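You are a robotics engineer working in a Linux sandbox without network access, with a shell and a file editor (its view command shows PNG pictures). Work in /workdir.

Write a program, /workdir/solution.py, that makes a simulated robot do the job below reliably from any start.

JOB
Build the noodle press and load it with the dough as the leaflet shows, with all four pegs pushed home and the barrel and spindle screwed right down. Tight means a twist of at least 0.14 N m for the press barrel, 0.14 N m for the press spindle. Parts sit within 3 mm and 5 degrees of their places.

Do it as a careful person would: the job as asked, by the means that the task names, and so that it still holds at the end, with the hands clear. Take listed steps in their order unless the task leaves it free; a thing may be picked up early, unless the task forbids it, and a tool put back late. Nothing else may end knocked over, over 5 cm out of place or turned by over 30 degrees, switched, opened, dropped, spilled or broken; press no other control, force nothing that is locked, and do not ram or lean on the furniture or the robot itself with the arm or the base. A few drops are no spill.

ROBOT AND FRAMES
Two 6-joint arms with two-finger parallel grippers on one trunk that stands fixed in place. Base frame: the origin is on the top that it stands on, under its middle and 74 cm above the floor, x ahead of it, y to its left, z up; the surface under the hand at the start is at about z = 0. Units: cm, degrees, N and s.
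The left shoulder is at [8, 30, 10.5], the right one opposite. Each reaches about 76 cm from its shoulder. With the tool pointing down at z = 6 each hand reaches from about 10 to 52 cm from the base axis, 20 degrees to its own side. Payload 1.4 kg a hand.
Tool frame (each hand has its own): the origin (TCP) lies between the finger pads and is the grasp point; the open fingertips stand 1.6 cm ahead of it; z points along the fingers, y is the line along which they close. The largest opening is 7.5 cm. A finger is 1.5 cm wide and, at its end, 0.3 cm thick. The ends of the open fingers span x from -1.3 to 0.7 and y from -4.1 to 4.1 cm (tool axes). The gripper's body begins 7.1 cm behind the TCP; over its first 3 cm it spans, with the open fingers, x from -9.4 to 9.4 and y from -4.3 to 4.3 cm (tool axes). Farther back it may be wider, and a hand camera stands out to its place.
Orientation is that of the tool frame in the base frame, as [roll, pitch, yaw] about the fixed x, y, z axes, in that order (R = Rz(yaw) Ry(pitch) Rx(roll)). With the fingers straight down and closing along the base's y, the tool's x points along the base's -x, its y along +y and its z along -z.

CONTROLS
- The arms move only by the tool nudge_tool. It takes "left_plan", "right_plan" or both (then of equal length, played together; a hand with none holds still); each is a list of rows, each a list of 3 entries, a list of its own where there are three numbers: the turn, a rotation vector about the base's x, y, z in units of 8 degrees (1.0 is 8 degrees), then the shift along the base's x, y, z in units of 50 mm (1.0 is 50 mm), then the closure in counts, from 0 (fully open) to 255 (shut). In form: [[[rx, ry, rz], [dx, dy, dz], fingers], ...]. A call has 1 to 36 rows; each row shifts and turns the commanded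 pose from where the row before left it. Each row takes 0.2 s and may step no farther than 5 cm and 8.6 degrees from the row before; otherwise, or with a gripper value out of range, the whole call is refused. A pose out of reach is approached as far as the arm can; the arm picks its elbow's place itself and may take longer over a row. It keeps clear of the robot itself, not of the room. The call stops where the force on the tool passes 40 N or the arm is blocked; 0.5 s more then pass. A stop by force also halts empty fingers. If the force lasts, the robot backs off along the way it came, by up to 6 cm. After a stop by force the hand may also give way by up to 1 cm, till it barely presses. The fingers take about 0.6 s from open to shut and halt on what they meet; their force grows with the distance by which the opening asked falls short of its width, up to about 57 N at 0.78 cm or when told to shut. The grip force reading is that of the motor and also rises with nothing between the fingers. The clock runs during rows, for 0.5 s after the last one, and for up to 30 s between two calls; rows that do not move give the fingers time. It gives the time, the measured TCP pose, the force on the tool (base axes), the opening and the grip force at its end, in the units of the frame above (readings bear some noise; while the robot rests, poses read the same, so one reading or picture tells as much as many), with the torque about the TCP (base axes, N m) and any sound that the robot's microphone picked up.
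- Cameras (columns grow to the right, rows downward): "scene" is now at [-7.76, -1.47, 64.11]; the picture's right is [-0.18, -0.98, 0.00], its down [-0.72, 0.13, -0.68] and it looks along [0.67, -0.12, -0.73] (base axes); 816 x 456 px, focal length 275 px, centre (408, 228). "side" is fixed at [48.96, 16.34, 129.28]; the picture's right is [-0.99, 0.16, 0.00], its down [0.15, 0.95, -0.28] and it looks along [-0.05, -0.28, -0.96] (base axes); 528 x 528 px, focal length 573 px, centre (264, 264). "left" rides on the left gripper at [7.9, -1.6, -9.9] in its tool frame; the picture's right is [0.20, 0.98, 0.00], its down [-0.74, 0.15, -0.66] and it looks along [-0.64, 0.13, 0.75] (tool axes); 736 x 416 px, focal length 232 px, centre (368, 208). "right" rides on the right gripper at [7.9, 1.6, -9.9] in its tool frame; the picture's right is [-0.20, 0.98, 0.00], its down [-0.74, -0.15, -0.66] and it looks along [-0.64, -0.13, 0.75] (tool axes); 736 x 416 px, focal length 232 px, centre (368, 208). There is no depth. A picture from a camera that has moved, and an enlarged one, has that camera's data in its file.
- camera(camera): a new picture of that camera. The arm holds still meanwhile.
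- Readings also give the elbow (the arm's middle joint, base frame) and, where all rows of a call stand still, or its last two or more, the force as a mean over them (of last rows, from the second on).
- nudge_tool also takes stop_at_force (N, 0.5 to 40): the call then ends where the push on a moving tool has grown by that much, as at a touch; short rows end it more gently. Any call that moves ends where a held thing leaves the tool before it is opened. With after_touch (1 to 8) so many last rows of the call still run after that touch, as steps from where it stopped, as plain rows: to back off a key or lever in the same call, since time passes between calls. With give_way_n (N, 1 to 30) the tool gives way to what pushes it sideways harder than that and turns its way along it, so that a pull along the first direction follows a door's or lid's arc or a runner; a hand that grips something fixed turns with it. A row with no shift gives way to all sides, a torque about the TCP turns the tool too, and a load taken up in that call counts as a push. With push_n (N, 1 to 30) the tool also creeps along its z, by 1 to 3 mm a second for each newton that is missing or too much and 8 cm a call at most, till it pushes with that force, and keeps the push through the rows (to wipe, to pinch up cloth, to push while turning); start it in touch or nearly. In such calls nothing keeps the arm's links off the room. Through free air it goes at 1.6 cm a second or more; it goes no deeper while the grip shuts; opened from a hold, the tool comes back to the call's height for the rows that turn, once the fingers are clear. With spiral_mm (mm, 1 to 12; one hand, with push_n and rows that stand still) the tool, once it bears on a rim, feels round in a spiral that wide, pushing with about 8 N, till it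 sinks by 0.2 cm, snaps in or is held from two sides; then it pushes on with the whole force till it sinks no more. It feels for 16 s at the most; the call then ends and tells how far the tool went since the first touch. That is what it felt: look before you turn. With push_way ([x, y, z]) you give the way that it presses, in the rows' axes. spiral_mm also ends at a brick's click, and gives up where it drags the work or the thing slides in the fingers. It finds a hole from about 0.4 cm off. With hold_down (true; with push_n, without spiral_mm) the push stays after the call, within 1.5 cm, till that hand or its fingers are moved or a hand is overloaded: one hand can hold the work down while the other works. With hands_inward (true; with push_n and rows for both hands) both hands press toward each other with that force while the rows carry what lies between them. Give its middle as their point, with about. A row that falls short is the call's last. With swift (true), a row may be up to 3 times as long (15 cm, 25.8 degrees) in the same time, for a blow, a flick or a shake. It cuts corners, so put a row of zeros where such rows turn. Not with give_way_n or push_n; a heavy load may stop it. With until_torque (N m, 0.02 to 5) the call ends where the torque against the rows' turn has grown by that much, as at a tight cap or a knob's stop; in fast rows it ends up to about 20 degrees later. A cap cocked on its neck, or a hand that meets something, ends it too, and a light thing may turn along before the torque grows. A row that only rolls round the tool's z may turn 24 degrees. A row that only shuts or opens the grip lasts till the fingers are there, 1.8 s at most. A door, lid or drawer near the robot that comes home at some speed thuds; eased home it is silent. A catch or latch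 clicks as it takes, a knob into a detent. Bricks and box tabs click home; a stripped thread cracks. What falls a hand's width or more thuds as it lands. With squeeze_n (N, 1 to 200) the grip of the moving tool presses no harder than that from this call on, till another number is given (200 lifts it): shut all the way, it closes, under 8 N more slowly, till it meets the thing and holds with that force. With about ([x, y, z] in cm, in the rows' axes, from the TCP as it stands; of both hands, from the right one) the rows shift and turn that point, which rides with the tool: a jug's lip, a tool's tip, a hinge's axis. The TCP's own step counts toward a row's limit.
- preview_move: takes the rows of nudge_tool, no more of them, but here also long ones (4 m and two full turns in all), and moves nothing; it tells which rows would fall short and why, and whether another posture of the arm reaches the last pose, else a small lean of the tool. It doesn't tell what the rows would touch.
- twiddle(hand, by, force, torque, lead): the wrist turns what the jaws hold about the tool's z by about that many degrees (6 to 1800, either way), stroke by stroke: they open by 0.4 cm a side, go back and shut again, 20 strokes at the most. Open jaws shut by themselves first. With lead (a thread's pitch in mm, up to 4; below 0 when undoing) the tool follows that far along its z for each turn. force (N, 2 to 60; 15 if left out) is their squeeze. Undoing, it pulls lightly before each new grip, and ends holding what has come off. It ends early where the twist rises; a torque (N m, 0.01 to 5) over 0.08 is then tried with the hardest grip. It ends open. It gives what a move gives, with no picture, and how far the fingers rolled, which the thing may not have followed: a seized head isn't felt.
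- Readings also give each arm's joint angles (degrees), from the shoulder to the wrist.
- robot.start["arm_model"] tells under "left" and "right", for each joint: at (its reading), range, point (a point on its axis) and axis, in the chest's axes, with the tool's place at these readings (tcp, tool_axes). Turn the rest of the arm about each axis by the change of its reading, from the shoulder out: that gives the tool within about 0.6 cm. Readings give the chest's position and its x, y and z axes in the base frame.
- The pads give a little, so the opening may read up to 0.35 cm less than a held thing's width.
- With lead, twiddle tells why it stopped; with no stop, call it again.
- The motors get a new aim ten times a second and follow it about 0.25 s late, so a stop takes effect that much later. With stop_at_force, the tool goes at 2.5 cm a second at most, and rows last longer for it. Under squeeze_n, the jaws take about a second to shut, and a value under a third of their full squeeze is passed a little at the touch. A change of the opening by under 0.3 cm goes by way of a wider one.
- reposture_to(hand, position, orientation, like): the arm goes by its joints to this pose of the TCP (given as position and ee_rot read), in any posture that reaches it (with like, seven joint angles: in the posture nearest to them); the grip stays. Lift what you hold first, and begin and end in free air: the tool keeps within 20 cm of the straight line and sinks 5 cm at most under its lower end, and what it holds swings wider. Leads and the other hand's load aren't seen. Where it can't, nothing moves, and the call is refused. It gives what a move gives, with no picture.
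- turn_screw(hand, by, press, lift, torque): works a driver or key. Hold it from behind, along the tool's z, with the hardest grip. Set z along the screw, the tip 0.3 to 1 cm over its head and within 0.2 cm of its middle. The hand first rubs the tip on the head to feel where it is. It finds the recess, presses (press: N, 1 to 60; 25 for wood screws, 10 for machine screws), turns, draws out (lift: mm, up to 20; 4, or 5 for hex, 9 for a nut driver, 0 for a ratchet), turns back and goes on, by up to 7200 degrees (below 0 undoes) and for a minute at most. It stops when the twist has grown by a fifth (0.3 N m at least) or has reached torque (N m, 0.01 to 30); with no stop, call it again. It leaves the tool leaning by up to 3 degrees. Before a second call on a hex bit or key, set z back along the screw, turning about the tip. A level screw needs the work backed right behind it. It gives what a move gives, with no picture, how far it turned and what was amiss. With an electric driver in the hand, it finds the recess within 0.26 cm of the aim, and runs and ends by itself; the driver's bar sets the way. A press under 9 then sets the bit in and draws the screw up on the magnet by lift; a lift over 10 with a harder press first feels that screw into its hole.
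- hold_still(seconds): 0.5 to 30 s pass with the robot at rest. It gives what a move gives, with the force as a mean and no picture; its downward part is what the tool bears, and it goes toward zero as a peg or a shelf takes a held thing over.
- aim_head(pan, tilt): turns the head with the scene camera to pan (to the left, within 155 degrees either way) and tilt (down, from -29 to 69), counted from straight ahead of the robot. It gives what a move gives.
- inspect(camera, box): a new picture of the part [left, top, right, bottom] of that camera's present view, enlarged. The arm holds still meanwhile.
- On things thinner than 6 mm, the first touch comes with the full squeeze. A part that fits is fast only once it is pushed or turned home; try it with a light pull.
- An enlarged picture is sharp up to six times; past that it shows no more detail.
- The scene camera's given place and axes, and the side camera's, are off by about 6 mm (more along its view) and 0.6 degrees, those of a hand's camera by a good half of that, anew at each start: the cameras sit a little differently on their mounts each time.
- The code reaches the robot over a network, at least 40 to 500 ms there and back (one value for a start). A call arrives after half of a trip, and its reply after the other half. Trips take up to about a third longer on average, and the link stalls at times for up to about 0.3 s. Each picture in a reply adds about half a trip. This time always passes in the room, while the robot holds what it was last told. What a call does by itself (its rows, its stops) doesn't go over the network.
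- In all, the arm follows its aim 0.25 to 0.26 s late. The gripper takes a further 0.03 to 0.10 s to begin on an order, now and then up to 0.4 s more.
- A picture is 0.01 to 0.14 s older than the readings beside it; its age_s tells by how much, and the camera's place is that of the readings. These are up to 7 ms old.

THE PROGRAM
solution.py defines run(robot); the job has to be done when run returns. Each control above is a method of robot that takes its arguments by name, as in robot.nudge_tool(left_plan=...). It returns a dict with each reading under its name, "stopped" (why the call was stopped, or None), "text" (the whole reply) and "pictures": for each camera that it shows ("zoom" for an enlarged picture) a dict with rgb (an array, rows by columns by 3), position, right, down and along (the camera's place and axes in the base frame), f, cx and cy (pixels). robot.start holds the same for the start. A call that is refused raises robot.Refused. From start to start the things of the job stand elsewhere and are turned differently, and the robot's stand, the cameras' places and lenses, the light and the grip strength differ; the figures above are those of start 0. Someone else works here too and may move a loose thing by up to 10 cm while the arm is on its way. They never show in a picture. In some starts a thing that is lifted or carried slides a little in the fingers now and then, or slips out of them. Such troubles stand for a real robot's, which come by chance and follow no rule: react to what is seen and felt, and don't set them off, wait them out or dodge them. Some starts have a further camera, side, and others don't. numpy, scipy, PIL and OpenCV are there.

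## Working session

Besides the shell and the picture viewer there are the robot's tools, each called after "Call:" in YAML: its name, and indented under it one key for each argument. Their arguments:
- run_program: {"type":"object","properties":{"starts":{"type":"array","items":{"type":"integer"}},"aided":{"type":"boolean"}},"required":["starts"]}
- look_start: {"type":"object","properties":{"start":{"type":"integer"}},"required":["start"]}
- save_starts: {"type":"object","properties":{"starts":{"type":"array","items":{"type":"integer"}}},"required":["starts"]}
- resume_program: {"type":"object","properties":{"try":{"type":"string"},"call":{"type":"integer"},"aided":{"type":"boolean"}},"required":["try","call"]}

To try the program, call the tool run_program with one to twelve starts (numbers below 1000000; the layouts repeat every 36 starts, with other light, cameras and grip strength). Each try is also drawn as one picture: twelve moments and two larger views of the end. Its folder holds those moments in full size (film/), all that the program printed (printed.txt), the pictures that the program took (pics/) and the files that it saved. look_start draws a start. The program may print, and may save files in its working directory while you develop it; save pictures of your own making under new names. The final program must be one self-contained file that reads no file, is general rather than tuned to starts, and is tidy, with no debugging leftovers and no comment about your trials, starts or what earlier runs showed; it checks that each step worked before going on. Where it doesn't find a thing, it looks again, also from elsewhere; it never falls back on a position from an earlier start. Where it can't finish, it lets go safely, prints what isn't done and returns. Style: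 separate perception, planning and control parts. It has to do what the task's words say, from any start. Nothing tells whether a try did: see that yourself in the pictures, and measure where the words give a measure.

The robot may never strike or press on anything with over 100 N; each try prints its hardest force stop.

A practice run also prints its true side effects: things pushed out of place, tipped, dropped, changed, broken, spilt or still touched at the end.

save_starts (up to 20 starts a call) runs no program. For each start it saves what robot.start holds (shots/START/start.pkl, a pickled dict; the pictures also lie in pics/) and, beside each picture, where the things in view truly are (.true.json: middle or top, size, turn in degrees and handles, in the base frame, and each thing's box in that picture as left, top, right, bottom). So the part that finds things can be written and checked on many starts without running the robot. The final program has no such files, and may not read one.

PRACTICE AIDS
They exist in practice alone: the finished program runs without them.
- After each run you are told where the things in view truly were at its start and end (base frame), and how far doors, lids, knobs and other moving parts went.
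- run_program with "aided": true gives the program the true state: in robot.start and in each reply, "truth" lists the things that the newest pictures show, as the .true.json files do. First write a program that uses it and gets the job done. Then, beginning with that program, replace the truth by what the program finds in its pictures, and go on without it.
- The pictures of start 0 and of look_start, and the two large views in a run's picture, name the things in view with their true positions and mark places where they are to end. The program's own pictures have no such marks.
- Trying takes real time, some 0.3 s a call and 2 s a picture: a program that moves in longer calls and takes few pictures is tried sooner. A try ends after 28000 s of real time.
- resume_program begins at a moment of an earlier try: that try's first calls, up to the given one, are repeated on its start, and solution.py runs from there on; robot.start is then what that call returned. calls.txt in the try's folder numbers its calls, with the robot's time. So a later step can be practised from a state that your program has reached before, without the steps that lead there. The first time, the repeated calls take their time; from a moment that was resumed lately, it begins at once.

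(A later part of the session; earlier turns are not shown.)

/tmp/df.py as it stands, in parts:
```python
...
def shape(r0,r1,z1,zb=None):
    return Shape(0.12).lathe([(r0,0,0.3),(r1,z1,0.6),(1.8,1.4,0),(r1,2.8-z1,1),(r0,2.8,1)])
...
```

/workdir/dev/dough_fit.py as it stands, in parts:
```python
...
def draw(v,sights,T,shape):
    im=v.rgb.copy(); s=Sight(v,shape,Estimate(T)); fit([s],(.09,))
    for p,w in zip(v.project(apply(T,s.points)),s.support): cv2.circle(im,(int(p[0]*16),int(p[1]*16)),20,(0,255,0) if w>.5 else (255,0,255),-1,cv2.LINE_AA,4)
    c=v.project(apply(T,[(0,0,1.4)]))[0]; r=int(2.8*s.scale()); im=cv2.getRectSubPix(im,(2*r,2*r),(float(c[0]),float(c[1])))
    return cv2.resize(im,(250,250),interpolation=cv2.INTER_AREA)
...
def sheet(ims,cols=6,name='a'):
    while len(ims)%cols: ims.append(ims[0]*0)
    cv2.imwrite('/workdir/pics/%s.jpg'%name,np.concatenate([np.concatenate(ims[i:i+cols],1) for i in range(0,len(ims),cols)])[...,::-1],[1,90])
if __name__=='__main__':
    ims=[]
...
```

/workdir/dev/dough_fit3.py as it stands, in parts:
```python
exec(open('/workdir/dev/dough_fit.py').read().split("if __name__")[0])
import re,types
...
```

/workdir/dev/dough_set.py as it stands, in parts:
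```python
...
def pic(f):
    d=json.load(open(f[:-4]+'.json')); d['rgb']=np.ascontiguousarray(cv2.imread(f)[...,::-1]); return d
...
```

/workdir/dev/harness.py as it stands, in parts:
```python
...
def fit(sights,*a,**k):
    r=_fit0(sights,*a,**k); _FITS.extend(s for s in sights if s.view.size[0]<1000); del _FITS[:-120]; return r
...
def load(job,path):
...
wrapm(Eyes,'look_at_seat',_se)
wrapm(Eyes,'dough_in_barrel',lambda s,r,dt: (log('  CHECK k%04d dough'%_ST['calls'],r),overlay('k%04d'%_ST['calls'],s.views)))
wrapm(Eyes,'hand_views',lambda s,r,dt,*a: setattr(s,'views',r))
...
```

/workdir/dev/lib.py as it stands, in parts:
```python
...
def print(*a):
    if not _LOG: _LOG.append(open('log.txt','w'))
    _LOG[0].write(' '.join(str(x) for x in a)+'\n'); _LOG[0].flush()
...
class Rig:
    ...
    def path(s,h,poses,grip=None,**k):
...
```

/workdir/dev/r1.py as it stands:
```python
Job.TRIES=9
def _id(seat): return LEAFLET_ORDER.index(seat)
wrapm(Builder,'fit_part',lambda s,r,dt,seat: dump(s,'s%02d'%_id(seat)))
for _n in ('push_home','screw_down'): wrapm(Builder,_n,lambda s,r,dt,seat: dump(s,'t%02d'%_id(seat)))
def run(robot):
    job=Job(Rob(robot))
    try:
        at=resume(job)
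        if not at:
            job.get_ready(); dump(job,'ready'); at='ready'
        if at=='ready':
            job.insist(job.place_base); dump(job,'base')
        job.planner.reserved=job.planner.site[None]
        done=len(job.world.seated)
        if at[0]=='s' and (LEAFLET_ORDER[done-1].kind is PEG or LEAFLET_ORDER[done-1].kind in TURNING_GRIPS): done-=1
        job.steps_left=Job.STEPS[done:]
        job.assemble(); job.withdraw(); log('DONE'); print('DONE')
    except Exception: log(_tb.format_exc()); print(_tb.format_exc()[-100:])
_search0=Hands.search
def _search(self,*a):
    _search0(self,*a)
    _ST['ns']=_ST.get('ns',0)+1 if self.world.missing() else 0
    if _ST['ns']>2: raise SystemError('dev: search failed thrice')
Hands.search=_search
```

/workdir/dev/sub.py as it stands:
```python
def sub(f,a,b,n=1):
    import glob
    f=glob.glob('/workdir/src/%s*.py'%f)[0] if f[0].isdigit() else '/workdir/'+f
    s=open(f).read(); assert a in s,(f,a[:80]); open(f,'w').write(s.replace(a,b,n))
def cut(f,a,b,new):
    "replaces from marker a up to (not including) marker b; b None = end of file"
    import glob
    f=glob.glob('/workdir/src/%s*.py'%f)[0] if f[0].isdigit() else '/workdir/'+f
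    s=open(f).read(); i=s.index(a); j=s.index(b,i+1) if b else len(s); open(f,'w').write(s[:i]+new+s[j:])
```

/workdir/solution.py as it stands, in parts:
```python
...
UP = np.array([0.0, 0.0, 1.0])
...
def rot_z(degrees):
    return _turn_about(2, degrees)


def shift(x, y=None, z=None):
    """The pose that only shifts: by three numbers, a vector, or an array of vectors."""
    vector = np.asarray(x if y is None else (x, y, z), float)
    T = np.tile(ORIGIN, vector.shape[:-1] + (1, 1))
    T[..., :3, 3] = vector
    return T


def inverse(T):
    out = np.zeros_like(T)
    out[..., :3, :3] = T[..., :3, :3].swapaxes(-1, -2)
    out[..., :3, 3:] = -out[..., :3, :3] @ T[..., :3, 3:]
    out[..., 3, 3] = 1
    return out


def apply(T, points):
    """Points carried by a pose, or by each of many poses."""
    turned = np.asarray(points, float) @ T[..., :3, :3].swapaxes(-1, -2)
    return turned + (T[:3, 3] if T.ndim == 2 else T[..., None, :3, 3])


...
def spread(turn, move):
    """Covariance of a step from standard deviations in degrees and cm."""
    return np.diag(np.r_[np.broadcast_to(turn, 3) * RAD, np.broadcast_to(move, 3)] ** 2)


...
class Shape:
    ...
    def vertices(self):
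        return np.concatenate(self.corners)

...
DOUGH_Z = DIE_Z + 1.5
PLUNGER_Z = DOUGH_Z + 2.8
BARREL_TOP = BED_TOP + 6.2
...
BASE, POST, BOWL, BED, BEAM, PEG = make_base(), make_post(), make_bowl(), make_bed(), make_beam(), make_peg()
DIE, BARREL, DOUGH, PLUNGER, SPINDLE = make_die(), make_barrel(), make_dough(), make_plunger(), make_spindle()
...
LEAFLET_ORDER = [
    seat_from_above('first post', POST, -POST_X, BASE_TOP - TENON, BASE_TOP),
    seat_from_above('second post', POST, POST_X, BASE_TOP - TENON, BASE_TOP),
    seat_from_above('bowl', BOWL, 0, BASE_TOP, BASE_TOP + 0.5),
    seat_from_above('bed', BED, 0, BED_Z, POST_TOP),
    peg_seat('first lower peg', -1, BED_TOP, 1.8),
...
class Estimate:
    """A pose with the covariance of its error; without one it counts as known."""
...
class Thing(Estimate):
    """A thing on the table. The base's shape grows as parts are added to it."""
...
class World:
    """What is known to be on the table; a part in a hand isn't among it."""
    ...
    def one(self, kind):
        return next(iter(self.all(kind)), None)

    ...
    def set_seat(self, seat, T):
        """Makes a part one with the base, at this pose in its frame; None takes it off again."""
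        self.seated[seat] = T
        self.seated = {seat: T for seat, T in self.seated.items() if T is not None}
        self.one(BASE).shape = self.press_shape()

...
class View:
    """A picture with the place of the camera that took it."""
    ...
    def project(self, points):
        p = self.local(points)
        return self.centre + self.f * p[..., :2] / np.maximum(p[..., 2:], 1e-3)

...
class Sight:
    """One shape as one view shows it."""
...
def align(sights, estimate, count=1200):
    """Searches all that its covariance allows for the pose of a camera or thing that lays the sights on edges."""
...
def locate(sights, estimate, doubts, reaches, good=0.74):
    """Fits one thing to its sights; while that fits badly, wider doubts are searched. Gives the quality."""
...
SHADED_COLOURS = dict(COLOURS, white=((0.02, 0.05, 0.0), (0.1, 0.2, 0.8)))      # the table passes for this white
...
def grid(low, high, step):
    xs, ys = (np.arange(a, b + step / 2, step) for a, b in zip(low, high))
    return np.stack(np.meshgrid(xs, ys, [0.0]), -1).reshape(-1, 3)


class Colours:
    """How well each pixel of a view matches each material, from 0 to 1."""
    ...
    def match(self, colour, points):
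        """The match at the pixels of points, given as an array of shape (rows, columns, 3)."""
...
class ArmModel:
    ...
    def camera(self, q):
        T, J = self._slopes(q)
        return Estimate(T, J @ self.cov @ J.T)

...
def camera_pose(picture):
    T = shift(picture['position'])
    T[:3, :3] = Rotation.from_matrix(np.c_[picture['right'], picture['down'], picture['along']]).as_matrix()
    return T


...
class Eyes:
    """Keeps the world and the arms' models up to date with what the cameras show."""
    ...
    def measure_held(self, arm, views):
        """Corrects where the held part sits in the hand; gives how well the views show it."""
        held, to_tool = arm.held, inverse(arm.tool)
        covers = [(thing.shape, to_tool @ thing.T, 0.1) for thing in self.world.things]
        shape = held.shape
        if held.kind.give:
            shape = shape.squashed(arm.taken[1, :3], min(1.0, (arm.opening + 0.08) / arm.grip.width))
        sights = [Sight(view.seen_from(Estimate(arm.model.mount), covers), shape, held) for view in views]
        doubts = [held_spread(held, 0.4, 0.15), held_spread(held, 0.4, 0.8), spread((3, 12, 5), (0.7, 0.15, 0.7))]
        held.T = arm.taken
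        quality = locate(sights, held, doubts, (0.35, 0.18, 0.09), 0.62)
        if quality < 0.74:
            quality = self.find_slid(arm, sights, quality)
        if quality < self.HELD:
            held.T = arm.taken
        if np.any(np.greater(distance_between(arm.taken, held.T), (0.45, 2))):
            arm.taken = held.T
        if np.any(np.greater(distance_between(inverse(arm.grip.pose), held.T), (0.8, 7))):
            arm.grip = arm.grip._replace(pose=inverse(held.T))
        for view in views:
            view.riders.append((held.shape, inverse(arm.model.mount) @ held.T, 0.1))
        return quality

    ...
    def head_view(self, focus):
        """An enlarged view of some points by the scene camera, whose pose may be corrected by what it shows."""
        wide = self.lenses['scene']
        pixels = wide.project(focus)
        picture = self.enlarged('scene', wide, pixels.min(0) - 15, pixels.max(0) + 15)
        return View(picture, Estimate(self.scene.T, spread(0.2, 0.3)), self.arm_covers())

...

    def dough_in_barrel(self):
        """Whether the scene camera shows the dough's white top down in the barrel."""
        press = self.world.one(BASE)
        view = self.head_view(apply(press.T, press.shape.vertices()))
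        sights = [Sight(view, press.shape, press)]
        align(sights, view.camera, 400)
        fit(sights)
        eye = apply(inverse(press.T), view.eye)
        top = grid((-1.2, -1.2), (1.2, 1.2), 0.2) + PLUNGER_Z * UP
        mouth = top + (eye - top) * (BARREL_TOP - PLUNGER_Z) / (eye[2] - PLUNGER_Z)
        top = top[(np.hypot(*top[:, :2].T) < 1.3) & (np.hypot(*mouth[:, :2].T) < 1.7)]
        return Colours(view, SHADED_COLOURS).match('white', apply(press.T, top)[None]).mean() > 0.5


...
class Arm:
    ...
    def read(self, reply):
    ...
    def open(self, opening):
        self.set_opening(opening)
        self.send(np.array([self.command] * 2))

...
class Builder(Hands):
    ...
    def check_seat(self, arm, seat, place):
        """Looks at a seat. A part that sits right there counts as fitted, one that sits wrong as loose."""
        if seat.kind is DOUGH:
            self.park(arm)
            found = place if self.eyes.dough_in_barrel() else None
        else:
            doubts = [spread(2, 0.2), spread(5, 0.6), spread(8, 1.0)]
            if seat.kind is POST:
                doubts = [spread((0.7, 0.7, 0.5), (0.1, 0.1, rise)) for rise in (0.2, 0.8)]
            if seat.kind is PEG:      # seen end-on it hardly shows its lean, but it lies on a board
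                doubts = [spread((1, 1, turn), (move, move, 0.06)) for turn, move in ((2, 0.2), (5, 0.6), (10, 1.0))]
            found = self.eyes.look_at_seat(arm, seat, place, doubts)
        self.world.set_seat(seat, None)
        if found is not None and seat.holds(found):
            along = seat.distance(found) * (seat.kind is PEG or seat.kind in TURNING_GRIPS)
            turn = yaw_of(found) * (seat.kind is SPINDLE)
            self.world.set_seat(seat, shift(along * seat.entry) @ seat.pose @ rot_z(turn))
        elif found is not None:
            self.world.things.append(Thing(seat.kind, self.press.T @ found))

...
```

View /workdir/pics/a.jpg

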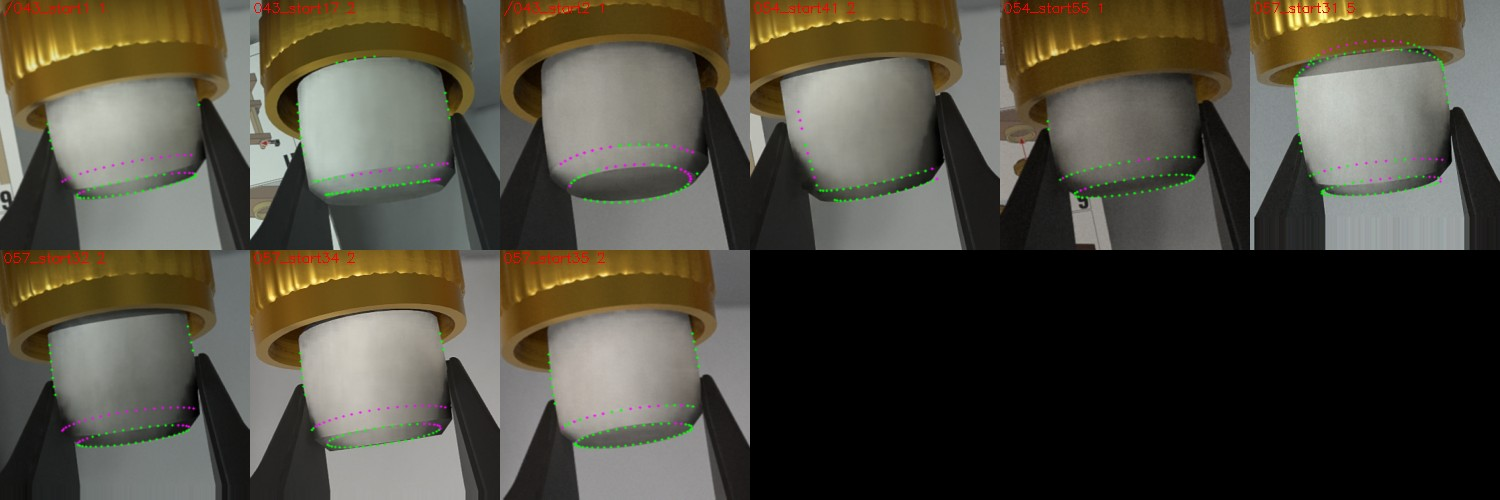

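```bash
cd /workdir && grep -n "class Colours" -A48 src/32_finder.py; grep -n "def set_on_floor" -B2 -A22 src/28_world.py; grep -n "def resting_spread" -A16 src/*.py; grep -n "def view_of" -A22 src/54_planner.py; grep -n "def review" -A32 src/32_finder.py
```

```text
24:class Colours:
25-    """How well each pixel of a view matches each material, from 0 to 1."""
26-
27-    def __init__(self, view, colours):
28-        self.view, self.colours = view, colours
29-        self.logs = np.log(cv2.GaussianBlur(view.rgb, (0, 0), 0.8).astype(np.float32) + 4)
30-        table = grid((5, -55), (66, 55), 1.0)
31-        table = table[view.inside(view.project(table)) & (view.local(table)[:, 2] > 3)]
32-        table = table[~view.covered(table)]
33-        values = sample(self.logs, view.project(table)[None])[0] if len(table) > 200 else self.logs[::8, ::8]
34-        values = values.reshape(-1, 3)
35-        for tolerance in (0.3, 0.1):
36-            self.grey = np.median(values, 0) if tolerance < 0.2 else np.zeros(3)
37-            tint = np.ptp(values - self.grey, axis=1)
38-            values = values[tint <= max(tolerance, np.percentile(tint, 5))]
39-        self.grey = np.median(values, 0)
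40-
41-    def match(self, colour, points):
42-        """The match at the pixels of points, given as an array of shape (rows, columns, 3)."""
43-        pixels = self.view.project(points)
44-        cells = np.clip(np.round(pixels), 0, self.view.size - 1).astype(int)
45-        red, green, blue = np.moveaxis(self.logs[cells[..., 1], cells[..., 0]] - self.grey, -1, 0)
46-        mean, width = self.colours[colour]
47-        off = sum(((value - m) / w) ** 2 for value, m, w in zip((red - green, green - blue, green), mean, width))
48-        return np.where(self.view.inside(pixels, 0), 1 / (1 + (off / 5) ** 3), 0.0)
49-
50-
51-def resting_spread(world, thing, move, turn):
52-    """How far a thing's pose may be off: it lies flat, unless it lies across a tray's rim."""
53-    corners = apply(thing.T, thing.shape.vertices())
54-    floors = world.floor_at(corners[corners[:, 2] < corners[:, 2].min() + 1.2])
55-    leans = thing.kind in KIT and (np.ptp(floors) > 0 or 4 < tilt_of(thing.T) < 170)
56-    tilt, rise = (5.0, 0.35) if leans else (0.15, 0.04)
57-    if thing.kind.period == 0 and abs(thing.T[2, 2]) > 0.9:
58-        turn = 0.01
59-    return spread((tilt, tilt, turn), (move, move, rise))
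60-
61-
62-def edge_on_spread(T, move):
63-    """How far a post may be off; as it is gripped edge-on, a picture then tells little of its distance and turn."""
64-    axes = np.kron(np.eye(2), T[:3, :3])
65-    return axes @ spread((0.15, 0.15, 0.3), (move, 0.04, 0.04)) @ axes.T
66-
67-
68-class Finder:
69-    """Finds things in a view by their colours and edges."""
70-
71-    def __init__(self, view, world, colours=COLOURS):
72-        self.view, self.world, self.colours = view, world, Colours(view, colours)
137-        return np.min(corners[:, 2] - self.floor_at(corners, 0.8))
138-
139:    def set_on_floor(self, thing, way):
140-        """Slides a part along a way till it just touches the floor, if it has toppled there or seems sunk in it."""
141-        height = self.height_of(thing)
142-        if thing.kind in KIT and height < (-0.3 if thing.upright() else 1.5):
143-            thing.T = shift(-height * way / way[2]) @ thing.T
144-
145-    def bodies(self, without=()):
146-        """Shape and pose of all that stands in an arm's way, without some things or the parts in some seats."""
147-        bodies = [(self.press_shape(without) if thing.kind is BASE else thing.shape, thing.T)
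148-                  for thing in self.things if thing not in without]
149-        return bodies + [(LEAFLET, tray.T) for tray in self.all(FITTINGS_TRAY)] + [(FIXTURES, ORIGIN)]
src/32_finder.py:51:def resting_spread(world, thing, move, turn):
src/32_finder.py-52-    """How far a thing's pose may be off: it lies flat, unless it lies across a tray's rim."""
src/32_finder.py-53-    corners = apply(thing.T, thing.shape.vertices())
src/32_finder.py-54-    floors = world.floor_at(corners[corners[:, 2] < corners[:, 2].min() + 1.2])
src/32_finder.py-55-    leans = thing.kind in KIT and (np.ptp(floors) > 0 or 4 < tilt_of(thing.T) < 170)
src/32_finder.py-56-    tilt, rise = (5.0, 0.35) if leans else (0.15, 0.04)
src/32_finder.py-57-    if thing.kind.period == 0 and abs(thing.T[2, 2]) > 0.9:
src/32_finder.py-58-        turn = 0.01
src/32_finder.py-59-    return spread((tilt, tilt, turn), (move, move, rise))
src/32_finder.py-60-
src/32_finder.py-61-
src/32_finder.py-62-def edge_on_spread(T, move):
src/32_finder.py-63-    """How far a post may be off; as it is gripped edge-on, a picture then tells little of its distance and turn."""
src/32_finder.py-64-    axes = np.kron(np.eye(2), T[:3, :3])
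src/32_finder.py-65-    return axes @ spread((0.15, 0.15, 0.3), (move, 0.04, 0.04)) @ axes.T
src/32_finder.py-66-
src/32_finder.py-67-
278:    def view_of(self, seat):
279-        """The arm and the hold from before which a hand's camera shows a seat."""
280-        options = [(arm, hold) for arm in self.arms
281-                   for hold in holds_at_seat(arm.model, self.bodies(arm, [seat]), self.world.one(BASE).T, seat,
282-                                             seat.kind.grips, self.shunned)]
283-        arm, hold = min(options, key=lambda option: total(option[1]))
284-        if np.isinf(hold.cost):
285-            raise Stuck('no arm gets to the place of the %s' % seat.name)
286-        return arm, hold
287-
288-    def pinch_for(self, seat):
289-        """The arm and the hold for pushing a peg home."""
290-        outward = max(seat.distance(self.world.seated[seat]) - 2.0, 0) * seat.entry
291-        T = self.world.one(BASE).T @ shift(outward) @ seat.pose
292-        options = [(arm, hold) for arm in self.arms
293-                   for hold in best_holds(Room(arm.model, self.bodies(arm)), PINCHES, T[None], [], self.shunned)]
294-        arm, hold = min(options, key=lambda option: total(option[1]))
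295-        if np.isinf(hold.cost):
296-            raise Stuck('no arm can push the %s home' % seat.name)
297-        return arm, hold
298-
299-    def turning_for(self, seat):
300-        """The best way to screw a part down, stroke by stroke."""
148:    def review(self):
149-        """Forgets the parts that the view should show and doesn't, and follows those that have shifted."""
150-        for thing in list(self.world.things):
151-            if self.shows(apply(thing.T, thing.kind.core), thing).mean() > (0.6 if thing.kind in KIT else 0.2):
152-                seen = copy.copy(thing)
153-                if self.rate(seen, [other for other in self.world.things if other is not thing]) < 0.42:
154-                    if thing.kind in KIT:
155-                        self.world.things.remove(thing)
156-                elif length(seen.centre - thing.centre) > 0.5:
157-                    thing.T = seen.T
158-
159-    def find_trays(self):
160-        """Finds both trays, and from them how high and how level the camera truly is."""
161-        trays = [Thing(kind, T) for kind, ys in ((FRAME_TRAY, (5, 66)), (FITTINGS_TRAY, (-60, -5)))
162-                 for T in self.guesses(kind, ORIGIN, np.c_[(24, 50), ys])[:1]]
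163-        for tray in trays:
164-            tray.cov = resting_spread(self.world, tray, 3, 8)
165-        self.view.camera.cov = spread(0.7, 0.7)
166-        qualities = fit([Sight(self.view, tray.shape, tray) for tray in trays], (1.2, 0.8, 0.5, 0.3, 0.15))
167-        self.view.camera.cov = None
168-        self.world.things += [Thing(tray.kind, tray.T) for tray, quality in zip(trays, qualities) if quality > 0.4]
169-
170-    def find(self, wanted, area=TABLE):
171-        """Adds to the world what it finds of the wanted kinds, up to so many of each."""
172-        wanted, added = dict(wanted), []
173-        for lying, good in ((False, 0.54), (True, 0.6)):
174-            found = []
175-            for kind in (kind for kind, count in wanted.items() if count > 0):
176-                for rest in kind.rests[1:] if lying else kind.rests[:1]:
177-                    found += [self.world.new_thing(kind, T) for T in self.guesses(kind, rest, area)]
178-            rated = [(self.rate(thing, self.world.things), thing) for thing in found]
179-            for score, thing in sorted(rated, key=lambda pair: -pair[0] - 0.004 * pair[1].kind.bulk):
180-                if score > good - 0.1 and wanted[thing.kind] > 0 and not self.clashes(thing):
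```

```bash
cd /workdir && python - <<'E'
exec(open('/workdir/dev/sub.py').read())
sub('40','''        quality = locate(sights, held, doubts, (0.35, 0.18, 0.09), 0.62)
        if quality < 0.74:
''','''        good = 0.72 if held.kind is DOUGH else 0.62      # the dough's plain outline half fits many poses
        quality = locate(sights, held, doubts, (0.35, 0.18, 0.09), good)
        if quality < good + 0.12:
''')
cut('40',"    def dough_in_barrel(self):",None,'''    def find_dough(self):
        """Where the scene camera shows the dough in the base's frame: down in the barrel, on its rim, or nowhere."""
        press = self.world.one(BASE)
        view = self.head_view(apply(press.T, press.shape.vertices()))
        sights = [Sight(view, press.shape, press)]
        align(sights, view.camera, 400)
        fit(sights)
        view.camera.cov = None
        eye, colours = apply(inverse(press.T), view.eye), Colours(view, SHADED_COLOURS)
        mouth = grid((-2, -2), (2, 2), 0.2) + BARREL_TOP * UP
        mouth = mouth[np.hypot(*mouth[:, :2].T) < 1.9]
        beyond = np.hypot(*(mouth + (mouth - eye) * (BARREL_TOP - PLUNGER_Z) / (eye[2] - BARREL_TOP))[:, :2].T)
        white = colours.match('white', apply(press.T, mouth)[None])[0]
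        self.dbg = white[beyond > 2.6].mean(), white[beyond < 1.3].mean()
        if white[beyond > 2.6].mean() > 0.3:      # these lines of sight should end on the barrel's wall
            perched = Estimate(press.T @ shift(0, 0, BARREL_TOP - 0.2))
            doubts = [spread((3, 3, 0.01), (move, move, 0.15)) for move in (0.3, 0.9)]
            locate([Sight(view, DOUGH.shape, perched)], perched, doubts, (0.35, 0.18, 0.09))
            return inverse(press.T) @ perched.T
        return shift(0, 0, DOUGH_Z) if white[beyond < 1.3].mean() > 0.5 else None
''')
sub('80',"            found = place if self.eyes.dough_in_barrel() else None\n","            found = self.eyes.find_dough()\n")
E
sed -i "s/wrapm(Eyes,'dough_in_barrel',lambda s,r,dt: (log('  CHECK k%04d dough'%_ST\['calls'\],r)/wrapm(Eyes,'find_dough',lambda s,r,dt: (log('  CHECK k%04d dough'%_ST['calls'],r is not None and ps(r))/" dev/harness.py; grep -n find_dough dev/harness.py
cat src/*.py > solution.py
cat > dev/dough_chk.py <<'E'
exec(open('/workdir/dev/dough_fit.py').read().split("if __name__")[0])
TR={26:(36.2,10.1,-78),27:(35.4,13.5,107),28:(32.6,10.8,-75),29:(33.7,10.3,102),30:(33,-.7,-90),31:(35.1,15.3,109),32:(34.2,-1.1,-101),33:(33.8,.7,-100),34:(36.2,7,-81),35:(33,10.1,103)}
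ims=[]
for d in D:
    p=pic(d['check']); eyes=Eyes.__new__(Eyes); w=eyes.world=World(); f=d['run']+'/st_s08.pkl'
    if os.path.exists(f):
        st=pickle.load(open(f,'rb')); T=[t[1] for t in st['things'] if t[0]=='base'][0]; cam=Estimate(st['scene'],spread(.2,.3))
    else:
        x,y,a=TR[int(d['run'][-2:])]; T=shift(x,y,0)@rot_z(a); cam=Estimate(camera_pose(p),spread(.6,.6))
    w.things.append(Thing(BASE,T))
    for s in LEAFLET_ORDER[:8]: w.set_seat(s,s.pose)
    v=View(p,cam); eyes.head_view=lambda f:v
    r=eyes.find_dough(); print(d['run'][-11:],np.round(eyes.dbg,2),None if r is None else np.round(r[:3,3],2))
    c=v.project(apply(T,[(0,0,BARREL_TOP)]))[0]; im=v.rgb.copy()
    if r is not None and r[2,3]>14: im=draw(v,None,T@r,DOUGH.shape)
    else: im=cv2.resize(cv2.getRectSubPix(im,(90,90),(float(c[0]),float(c[1]))),(250,250),interpolation=cv2.INTER_CUBIC)
    cv2.putText(im,d['run'][-11:],(3,12),0,.45,(255,0,0)); ims.append(im)
sheet(ims)
E
python dev/dough_chk.py | paste - - 
```

```text
102:wrapm(Eyes,'find_dough',lambda s,r,dt: (log('  CHECK k%04d dough'%_ST['calls'],r is not None and ps(r)),overlay('k%04d'%_ST['calls'],s.views)))
/043_start0 [0.   0.97] [ 0.    0.   12.33]	/043_start1 [0.   0.94] [ 0.    0.   12.33]
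043_start10 [0.   0.99] [ 0.    0.   12.33]	043_start13 [0.   0.99] [ 0.    0.   12.33]
043_start17 [0.   0.76] [ 0.    0.   12.33]	/043_start2 [0.   0.98] [ 0.    0.   12.33]
043_start24 [0.   0.99] [ 0.    0.   12.33]	/043_start7 [0. 1.] [ 0.    0.   12.33]
/043_start8 [0.   0.93] [ 0.    0.   12.33]	053_start39 [0.   0.99] [ 0.    0.   12.33]
053_start41 [0. 1.] [ 0.    0.   12.33]	053_start42 [0.   0.92] [ 0.    0.   12.33]
053_start45 [0.   0.98] [ 0.    0.   12.33]	053_start47 [0.   0.97] [ 0.    0.   12.33]
053_start50 [0.   0.92] [ 0.    0.   12.33]	053_start54 [0.   0.99] [ 0.    0.   12.33]
053_start56 [0.   0.94] [ 0.    0.   12.33]	053_start61 [0.   0.97] [ 0.    0.   12.33]
054_start41 [0. 1.] [ 0.    0.   12.33]	054_start44 [0.   0.96] [ 0.    0.   12.33]
054_start46 [0. 1.] [ 0.    0.   12.33]	054_start47 [0.   0.95] [ 0.    0.   12.33]
054_start48 [0.   0.93] [ 0.    0.   12.33]	054_start51 [0.   0.99] [ 0.    0.   12.33]
054_start55 [0.   0.99] [ 0.    0.   12.33]	054_start61 [0.   0.96] [ 0.    0.   12.33]
057_start26 [0.   0.93] [ 0.    0.   12.33]	057_start27 [0.93 1.  ] [-0.38  1.73 16.47]
057_start28 [0.   0.93] [ 0.    0.   12.33]	057_start29 [0.   0.98] [ 0.    0.   12.33]
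057_start30 [0.   0.91] [ 0.    0.   12.33]	057_start31 [0. 1.] [ 0.    0.   12.33]
057_start32 [0. 1.] [ 0.    0.   12.33]	057_start33 [0.   0.96] [ 0.    0.   12.33]
057_start34 [0. 1.] [ 0.    0.   12.33]	057_start35 [0. 1.] [ 0.    0.   12.33]
```

View /workdir/pics/a.jpg

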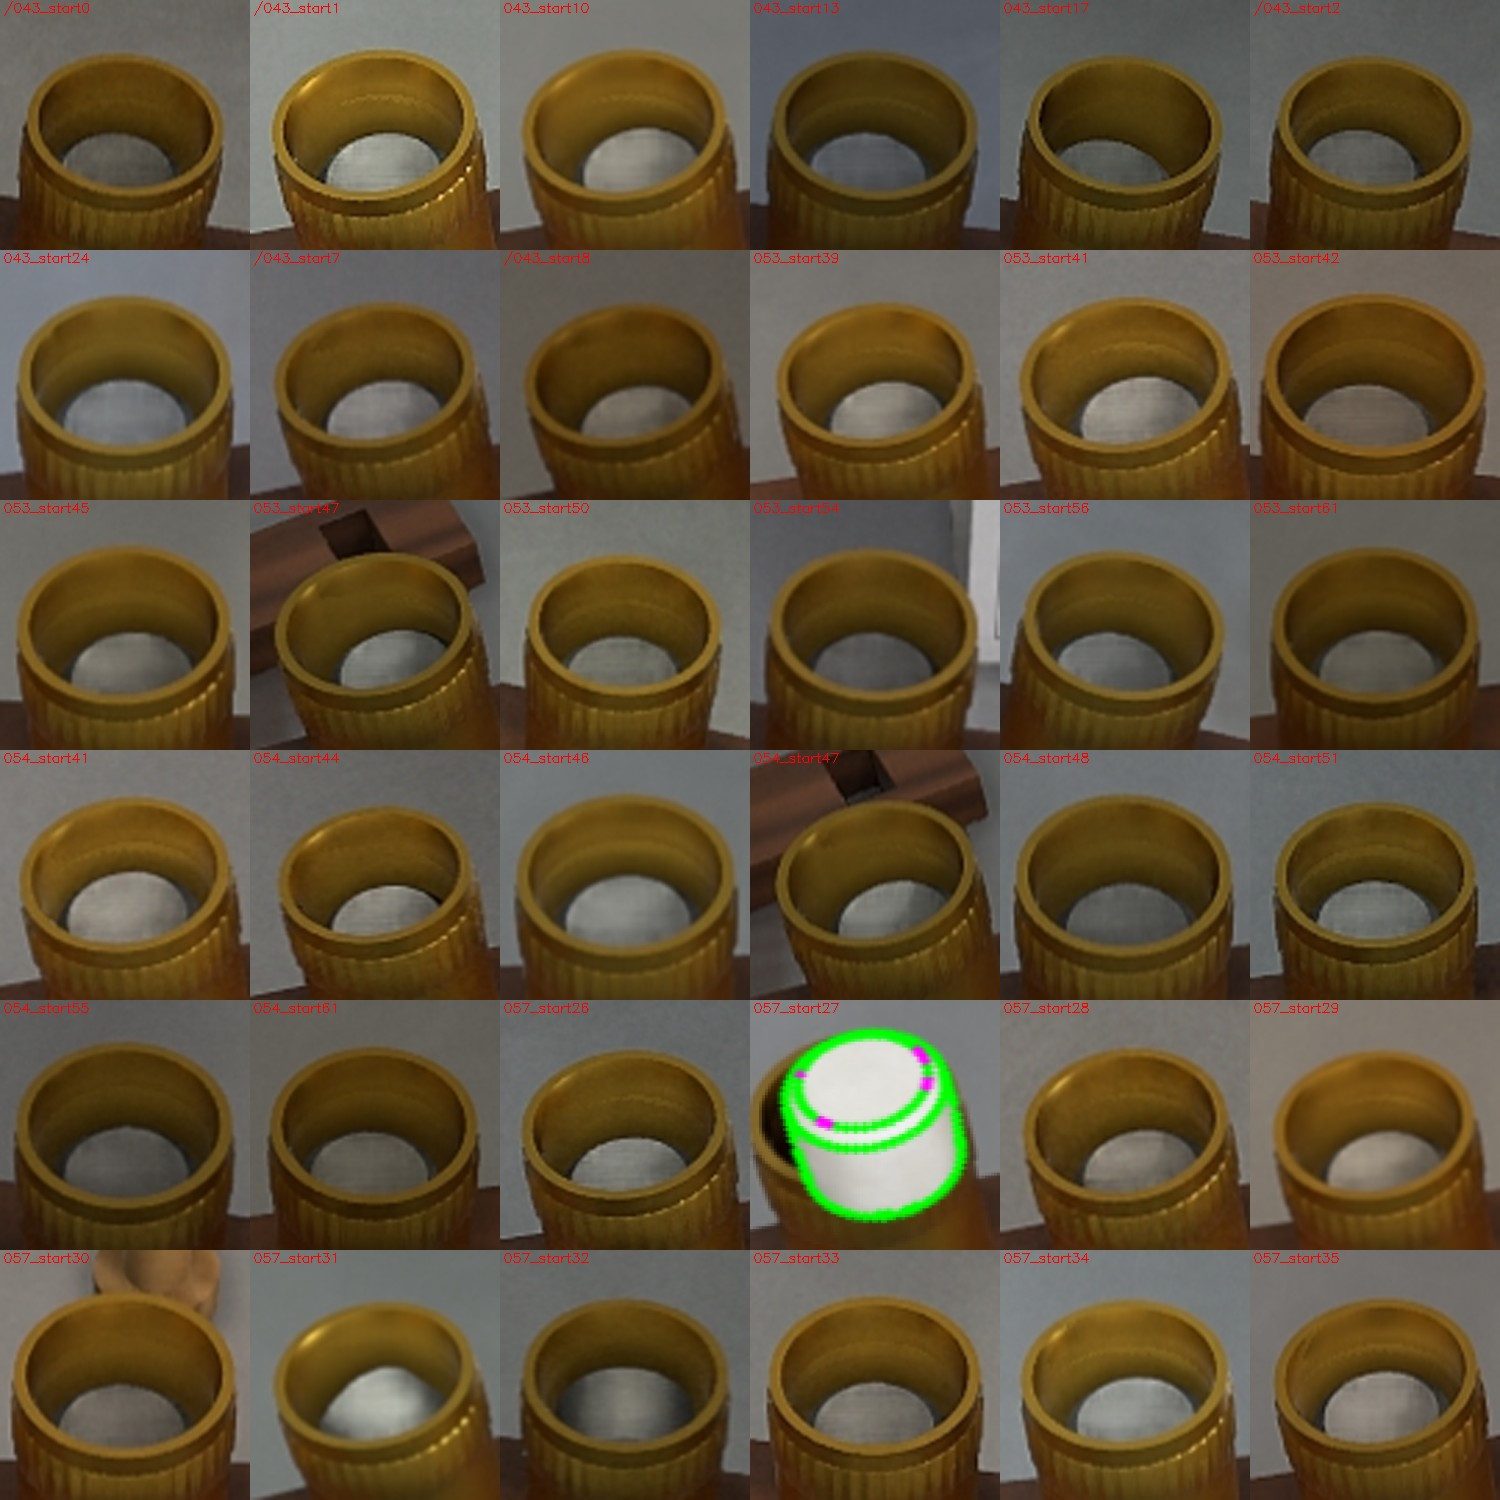

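```bash
cd /workdir && python - <<'E'
exec(open('/workdir/dev/sub.py').read())
sub('40',"        self.dbg = white[beyond > 2.6].mean(), white[beyond < 1.3].mean()\n","")
sub('40',"shift(0, 0, BARREL_TOP - 0.2))","shift(0, 0, BARREL_TOP))")
E
tail -22 src/40_eyes.py; dev/b.sh dev/r1.py
```

```text
        self.world.set_seat(seat, taken)
        return found if quality > self.SEEN and seat.distance(found) > -0.45 else None

    def find_dough(self):
        """Where the scene camera shows the dough in the base's frame: down in the barrel, on its rim, or nowhere."""
        press = self.world.one(BASE)
        view = self.head_view(apply(press.T, press.shape.vertices()))
        sights = [Sight(view, press.shape, press)]
        align(sights, view.camera, 400)
        fit(sights)
        view.camera.cov = None
        eye, colours = apply(inverse(press.T), view.eye), Colours(view, SHADED_COLOURS)
        mouth = grid((-2, -2), (2, 2), 0.2) + BARREL_TOP * UP
        mouth = mouth[np.hypot(*mouth[:, :2].T) < 1.9]
        beyond = np.hypot(*(mouth + (mouth - eye) * (BARREL_TOP - PLUNGER_Z) / (eye[2] - BARREL_TOP))[:, :2].T)
        white = colours.match('white', apply(press.T, mouth)[None])[0]
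        if white[beyond > 2.6].mean() > 0.3:      # these lines of sight should end on the barrel's wall
            perched = Estimate(press.T @ shift(0, 0, BARREL_TOP))
            doubts = [spread((3, 3, 0.01), (move, move, 0.15)) for move in (0.3, 0.9)]
            locate([Sight(view, DOUGH.shape, perched)], perched, doubts, (0.35, 0.18, 0.09))
            return inverse(press.T) @ perched.T
        return shift(0, 0, DOUGH_Z) if white[beyond < 1.3].mean() > 0.5 else None
```

Call:
run_program:
  starts: [63,67,68,64,71,70]

```text
start 63: the program ran to its end; ended at 1350 s after 742 calls; force stops 0; side effects: none; picture: runs/058_start63/film.png
truly, at the start (base frame, cm): press base middle [33.0, 21.9, 1.6], turned -172.0 degrees; press post middle [53.6, 65.2, 13.3], turned -86.0 degrees; press post middle [54.3, 56.2, 13.3], turned -86.0 degrees; steel bowl middle [46.7, -7.0, 2.7], turned -90.0 degrees; press bed middle [44.4, 59.9, 1.8], turned -86.0 degrees; noodle die middle [40.8, -34.1, 0.8], turned 101.0 degrees; rice dough middle [38.8, -27.3, 1.4], turned -15.0 degrees; press plunger middle [15.3, -0.7, 2.4], turned 126.0 degrees; press beam middle [26.4, 37.4, 1.0], turned -8.0 degrees; press peg middle [24.4, -11.4, 1.4], turned -168.0 degrees; press peg middle [28.7, -18.7, 1.4], turned 90.0 degrees; press peg middle [12.5, -9.6, 0.9], turned -87.0 degrees; press peg middle [23.6, -17.0, 1.4], turned -54.0 degrees; press barrel middle [35.7, -12.5, 3.6], turned -90.0 degrees; press spindle middle [48.7, -29.3, 3.9], turned 168.0 degrees; fittings tray middle [37.2, -12.5, 1.6], turned -90.0 degrees
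truly, at the end (base frame, cm): press base middle [34.6, 15.2, 1.6], turned 108.0 degrees; press post middle [32.2, 22.8, 13.4], turned -72.0 degrees; press post middle [37.0, 7.5, 13.4], turned -72.0 degrees; steel bowl middle [34.6, 15.1, 5.0], turned -94.0 degrees; press bed middle [34.6, 15.1, 10.1], turned -73.0 degrees; noodle die middle [34.6, 15.2, 11.6], turned -163.0 degrees; rice dough middle [34.6, 15.0, 13.7], turned -44.0 degrees; press plunger middle [34.5, 15.1, 17.5], turned -110.0 degrees; press beam middle [34.6, 15.1, 22.4], turned -72.0 degrees; press peg middle [32.1, 22.8, 24.3], turned -72.0 degrees; press peg middle [37.0, 7.5, 11.5], turned 107.0 degrees; press peg middle [32.1, 22.9, 11.5], turned -73.0 degrees; press peg middle [37.1, 7.5, 24.3], turned 108.0 degrees; press barrel middle [34.6, 15.1, 13.7], turned -12.0 degrees; press spindle middle [34.6, 15.1, 24.2], turned 109.0 degrees; red napkin middle [23.2, -60.8, 1.7], its own corners [[16.4, -52.9, 0.1], [16.1, -68.2, 0.1], [29.9, -65.7, 0.1], [28.1, -51.9, 0.3]], 28% lying open
DONE

start 67: the program ran to its end; ended at 1491 s after 726 calls; force stops 0; side effects: none; picture: runs/058_start67/film.png
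truly, at the start (base frame, cm): press base middle [25.8, 21.6, 1.6], turned 86.0 degrees; press post middle [43.8, 53.6, 13.3], turned -101.0 degrees; press post middle [42.1, 44.8, 13.3], turned -101.0 degrees; steel bowl middle [40.4, -4.9, 2.7], turned 4.0 degrees; press bed middle [33.7, 51.0, 1.8], turned -101.0 degrees; noodle die middle [28.0, -30.5, 0.8], turned -88.0 degrees; rice dough middle [33.1, -22.7, 1.9], turned -75.0 degrees; press plunger middle [13.3, 14.8, 2.4], turned -83.0 degrees; press beam middle [24.8, 52.7, 1.5], turned -101.0 degrees; press peg middle [22.1, -9.5, 1.4], turned 75.0 degrees; press peg middle [26.5, -21.4, 1.4], turned -115.0 degrees; press peg middle [18.9, -15.4, 1.4], turned 167.0 degrees; press peg middle [2.1, -11.5, 0.9], turned -178.0 degrees; press barrel middle [30.1, -9.4, 3.6], turned -61.0 degrees; press spindle middle [38.6, -30.6, 3.9], turned 143.0 degrees; fittings tray middle [32.2, -12.5, 1.6], turned -90.0 degrees
truly, at the end (base frame, cm): press base middle [34.9, 15.0, 1.6], turned 111.0 degrees; press post middle [32.0, 22.5, 13.4], turned -69.0 degrees; press post middle [37.7, 7.5, 13.4], turned -69.0 degrees; steel bowl middle [34.8, 15.0, 5.0], turned 26.0 degrees; press bed middle [34.9, 15.0, 10.1], turned -69.0 degrees; noodle die middle [34.9, 15.0, 11.6], turned -130.0 degrees; rice dough middle [34.9, 14.8, 13.7], turned 4.0 degrees; press plunger middle [35.0, 15.0, 17.5], turned -158.0 degrees; press beam middle [34.8, 15.0, 22.4], turned 111.0 degrees; press peg middle [37.7, 7.4, 11.5], turned 111.0 degrees; press peg middle [37.7, 7.5, 24.3], turned 111.0 degrees; press peg middle [32.0, 22.6, 11.5], turned -69.0 degrees; press peg middle [31.9, 22.5, 24.3], turned -69.0 degrees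; press barrel middle [34.9, 15.0, 13.7], turned 16.0 degrees; press spindle middle [34.8, 15.0, 24.2], turned 111.0 degrees; frame tray middle [32.2, 51.3, 1.4], turned -101.0 degrees
DONE

start 68: the program ran to its end; ended at 1596 s after 711 calls; force stops 0; side effects: none; picture: runs/058_start68/film.png
truly, at the start (base frame, cm): press base middle [31.2, -6.0, 1.6], turned -35.0 degrees; press post middle [52.5, 35.3, 13.3], turned -98.0 degrees; press post middle [51.2, 26.4, 13.3], turned -98.0 degrees; steel bowl middle [46.5, -33.4, 2.7], turned -87.0 degrees; press bed middle [42.4, 32.2, 1.8], turned -98.0 degrees; noodle die middle [49.6, -4.4, 0.8], turned -177.0 degrees; rice dough middle [34.8, -54.1, 1.4], turned 139.0 degrees; press plunger middle [41.5, -46.2, 2.9], turned -125.0 degrees; press beam middle [33.5, 33.6, 1.5], turned -98.0 degrees; press peg middle [29.2, -35.1, 1.4], turned -44.0 degrees; press peg middle [28.0, -47.7, 1.4], turned 131.0 degrees; press peg middle [12.2, -35.5, 0.9], turned -99.0 degrees; press peg middle [16.7, -49.1, 0.9], turned -72.0 degrees; press barrel middle [35.7, -37.5, 3.6], turned -90.0 degrees; press spindle middle [48.4, -56.0, 3.9], turned -49.0 degrees; frame tray middle [40.9, 32.5, 1.4], turned -98.0 degrees
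truly, at the end (base frame, cm): press base middle [33.1, 0.0, 1.6], turned -101.0 degrees; press post middle [31.6, -7.8, 13.4], turned -101.0 degrees; press post middle [34.6, 7.9, 13.4], turned -101.0 degrees; steel bowl middle [33.1, 0.0, 5.0], turned -9.0 degrees; press bed middle [33.1, 0.1, 10.1], turned -101.0 degrees; noodle die middle [33.1, 0.1, 11.6], turned 100.0 degrees; rice dough middle [33.0, -0.1, 13.7], turned -137.0 degrees; press plunger middle [33.0, 0.1, 17.5], turned -138.0 degrees; press beam middle [33.1, 0.1, 22.4], turned 79.0 degrees; press peg middle [31.6, -7.9, 11.5], turned 79.0 degrees; press peg middle [31.6, -7.9, 24.3], turned 79.0 degrees; press peg middle [34.7, 8.0, 24.3], turned -101.0 degrees; press peg middle [34.7, 8.0, 11.5], turned -101.0 degrees; press barrel middle [33.1, 0.1, 13.7], turned -29.0 degrees; press spindle middle [33.1, 0.1, 24.2], turned 82.0 degrees; fittings tray middle [37.2, -37.5, 1.6], turned -90.0 degrees
DONE

start 64: the program ran to its end; ended at 1134 s after 602 calls; force stops 0; side effects: none; picture: runs/058_start64/film.png
truly, at the start (base frame, cm): press base middle [31.2, 14.2, 1.6], turned -43.0 degrees; press post middle [49.1, 48.8, 13.3], turned -102.0 degrees; press post middle [47.3, 40.0, 13.3], turned -102.0 degrees; steel bowl middle [46.7, -12.0, 2.7], turned -90.0 degrees; press bed middle [38.9, 46.3, 1.8], turned -102.0 degrees; noodle die middle [11.0, -2.6, 0.8], turned 3.0 degrees; rice dough middle [33.5, -25.4, 1.9], turned -32.0 degrees; press plunger middle [36.8, -18.5, 2.9], turned 120.0 degrees; press beam middle [26.3, 48.8, 1.5], turned 87.0 degrees; press peg middle [28.7, -17.8, 1.4], turned -90.0 degrees; press peg middle [24.9, -26.4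, 1.4], turned 71.0 degrees; press peg middle [13.1, -10.3, 0.9], turned 23.0 degrees; press peg middle [5.8, -16.2, 0.9], turned 118.0 degrees; press barrel middle [37.3, -11.0, 3.6], turned -95.0 degrees; press spindle middle [48.3, -22.1, 4.4], turned -19.0 degrees; frame tray middle [37.4, 46.6, 1.4], turned -102.0 degrees
truly, at the end (base frame, cm): press base middle [34.8, 10.4, 1.6], turned -75.0 degrees; press post middle [36.8, 2.7, 13.4], turned -75.0 degrees; press post middle [32.8, 18.2, 13.4], turned -76.0 degrees; steel bowl middle [34.8, 10.4, 5.0], turned -29.0 degrees; press bed middle [34.8, 10.4, 10.1], turned -76.0 degrees; noodle die middle [34.8, 10.4, 11.6], turned -141.0 degrees; rice dough middle [34.6, 10.3, 13.7], turned -77.0 degrees; press plunger middle [34.8, 10.5, 17.5], turned -172.0 degrees; press beam middle [34.8, 10.4, 22.4], turned -75.0 degrees; press peg middle [32.8, 18.3, 11.5], turned -77.0 degrees; press peg middle [36.8, 2.6, 11.5], turned 104.0 degrees; press peg middle [36.8, 2.7, 24.3], turned 105.0 degrees; press peg middle [5.8, -16.2, 0.9], turned 118.0 degrees; press barrel middle [34.8, 10.4, 13.7], turned -53.0 degrees; press spindle middle [48.3, -22.1, 4.4], turned -19.0 degrees; fittings tray middle [37.2, -17.5, 1.6], turned -90.0 degrees
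t
    raise Stuck(str(trouble))
<run_path>.Stuck: no arm can take the peg and bring it to its place

start 71: the program ran to its end; ended at 1684 s after 931 calls; force stops 0; side effects: none; picture: runs/058_start71/film.png
truly, at the start (base frame, cm): press base middle [55.2, 20.1, 1.6], turned 91.0 degrees; press post middle [49.5, 52.9, 13.3], turned -98.0 degrees; press post middle [48.3, 44.0, 13.3], turned -98.0 degrees; steel bowl middle [46.7, -12.0, 2.7], turned -90.0 degrees; press bed middle [39.5, 49.7, 1.8], turned -98.0 degrees; noodle die middle [36.0, -37.0, 0.8], turned -148.0 degrees; rice dough middle [34.4, -26.7, 1.9], turned 106.0 degrees; press plunger middle [27.1, 11.5, 2.4], turned -8.0 degrees; press beam middle [30.5, 50.9, 1.5], turned -98.0 degrees; press peg middle [28.8, -15.7, 1.4], turned -131.0 degrees; press peg middle [27.4, -27.0, 1.4], turned -68.0 degrees; press peg middle [11.7, -9.1, 0.9], turned -23.0 degrees; press peg middle [23.7, -23.7, 1.4], turned 90.0 degrees; press barrel middle [36.8, -19.9, 3.6], turned 105.0 degrees; press spindle middle [48.3, -38.7, 3.9], turned 96.0 degrees; fittings tray middle [37.2, -17.5, 1.6], turned -90.0 degrees
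truly, at the end (base frame, cm): press base middle [33.0, 10.5, 1.6], turned 105.0 degrees; press post middle [30.9, 18.3, 13.4], turned -75.0 degrees; press post middle [35.0, 2.8, 13.4], turned -75.0 degrees; steel bowl middle [32.9, 10.5, 5.0], turned -30.0 degrees; press bed middle [33.0, 10.6, 10.1], turned -76.0 degrees; noodle die middle [33.0, 10.5, 11.6], turned -153.0 degrees; rice dough middle [32.8, 10.6, 13.7], turned -163.0 degrees; press plunger middle [33.0, 10.6, 17.5], turned 108.0 degrees; press beam middle [33.0, 10.6, 22.4], turned 105.0 degrees; press peg middle [35.0, 2.7, 11.5], turned 106.0 degrees; press peg middle [35.0, 2.8, 24.3], turned 105.0 degrees; press peg middle [30.9, 18.3, 24.3], turned -76.0 degrees; press peg middle [30.9, 18.4, 11.5], turned -77.0 degrees; press barrel middle [33.0, 10.6, 13.7], turned 157.0 degrees; press spindle middle [33.0, 10.6, 24.2], turned -72.0 degrees; frame tray middle [38.0, 49.9, 1.4], turned -98.0 degrees
DONE

start 70: the program ran to its end; ended at 1730 s after 761 calls; force stops 0; side effects: none; picture: runs/058_start70/film.png
truly, at the start (base frame, cm): press base middle [29.3, 18.1, 1.6], turned 24.0 degrees; press post middle [46.4, 49.5, 13.3], turned -94.0 degrees; press post middle [45.8, 40.5, 13.3], turned -94.0 degrees; steel bowl middle [30.3, -13.4, 2.7], turned 169.0 degrees; press bed middle [36.7, 45.6, 1.8], turned -94.0 degrees; noodle die middle [25.4, 3.3, 0.8], turned 137.0 degrees; rice dough middle [32.5, -28.5, 1.9], turned -162.0 degrees; press plunger middle [43.2, -16.8, 2.9], turned 175.0 degrees; press beam middle [27.7, 46.2, 1.5], turned -94.0 degrees; press peg middle [23.7, -22.8, 1.4], turned -90.0 degrees; press peg middle [20.2, -41.1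, 0.9], turned -143.0 degrees; press peg middle [8.2, -14.3, 0.9], turned -22.0 degrees; press peg middle [18.1, -24.7, 1.4], turned -48.0 degrees; press barrel middle [30.7, -22.5, 3.6], turned -90.0 degrees; press spindle middle [33.4, -41.7, 3.9], turned 115.0 degrees; frame tray middle [35.2, 45.7, 1.4], turned -94.0 degrees
truly, at the end (base frame, cm): press base middle [35.2, 7.7, 1.6], turned -81.0 degrees; press post middle [34.0, 15.6, 13.4], turned -79.0 degrees; press post middle [36.5, -0.2, 13.4], turned -81.0 degrees; steel bowl middle [35.2, 7.6, 5.0], turned -134.0 degrees; press bed middle [35.2, 7.7, 10.1], turned -81.0 degrees; noodle die middle [35.3, 7.7, 11.6], turned -94.0 degrees; rice dough middle [35.1, 7.7, 13.7], turned 154.0 degrees; press plunger middle [35.2, 7.6, 17.5], turned -142.0 degrees; press beam middle [35.2, 7.7, 22.4], turned 99.0 degrees; press peg middle [34.0, 15.7, 11.5], turned -81.0 degrees; press peg middle [36.5, -0.3, 11.5], turned 100.0 degrees; press peg middle [34.0, 15.6, 24.3], turned -79.0 degrees; press peg middle [36.4, -0.2, 24.3], turned 99.0 degrees; press barrel middle [35.2, 7.7, 13.7], turned -3.0 degrees; press spindle middle [35.2, 7.7, 24.2], turned -82.0 degrees; frame tray middle [35.2, 45.7, 1.4], turned -94.0 degrees
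DONE
```

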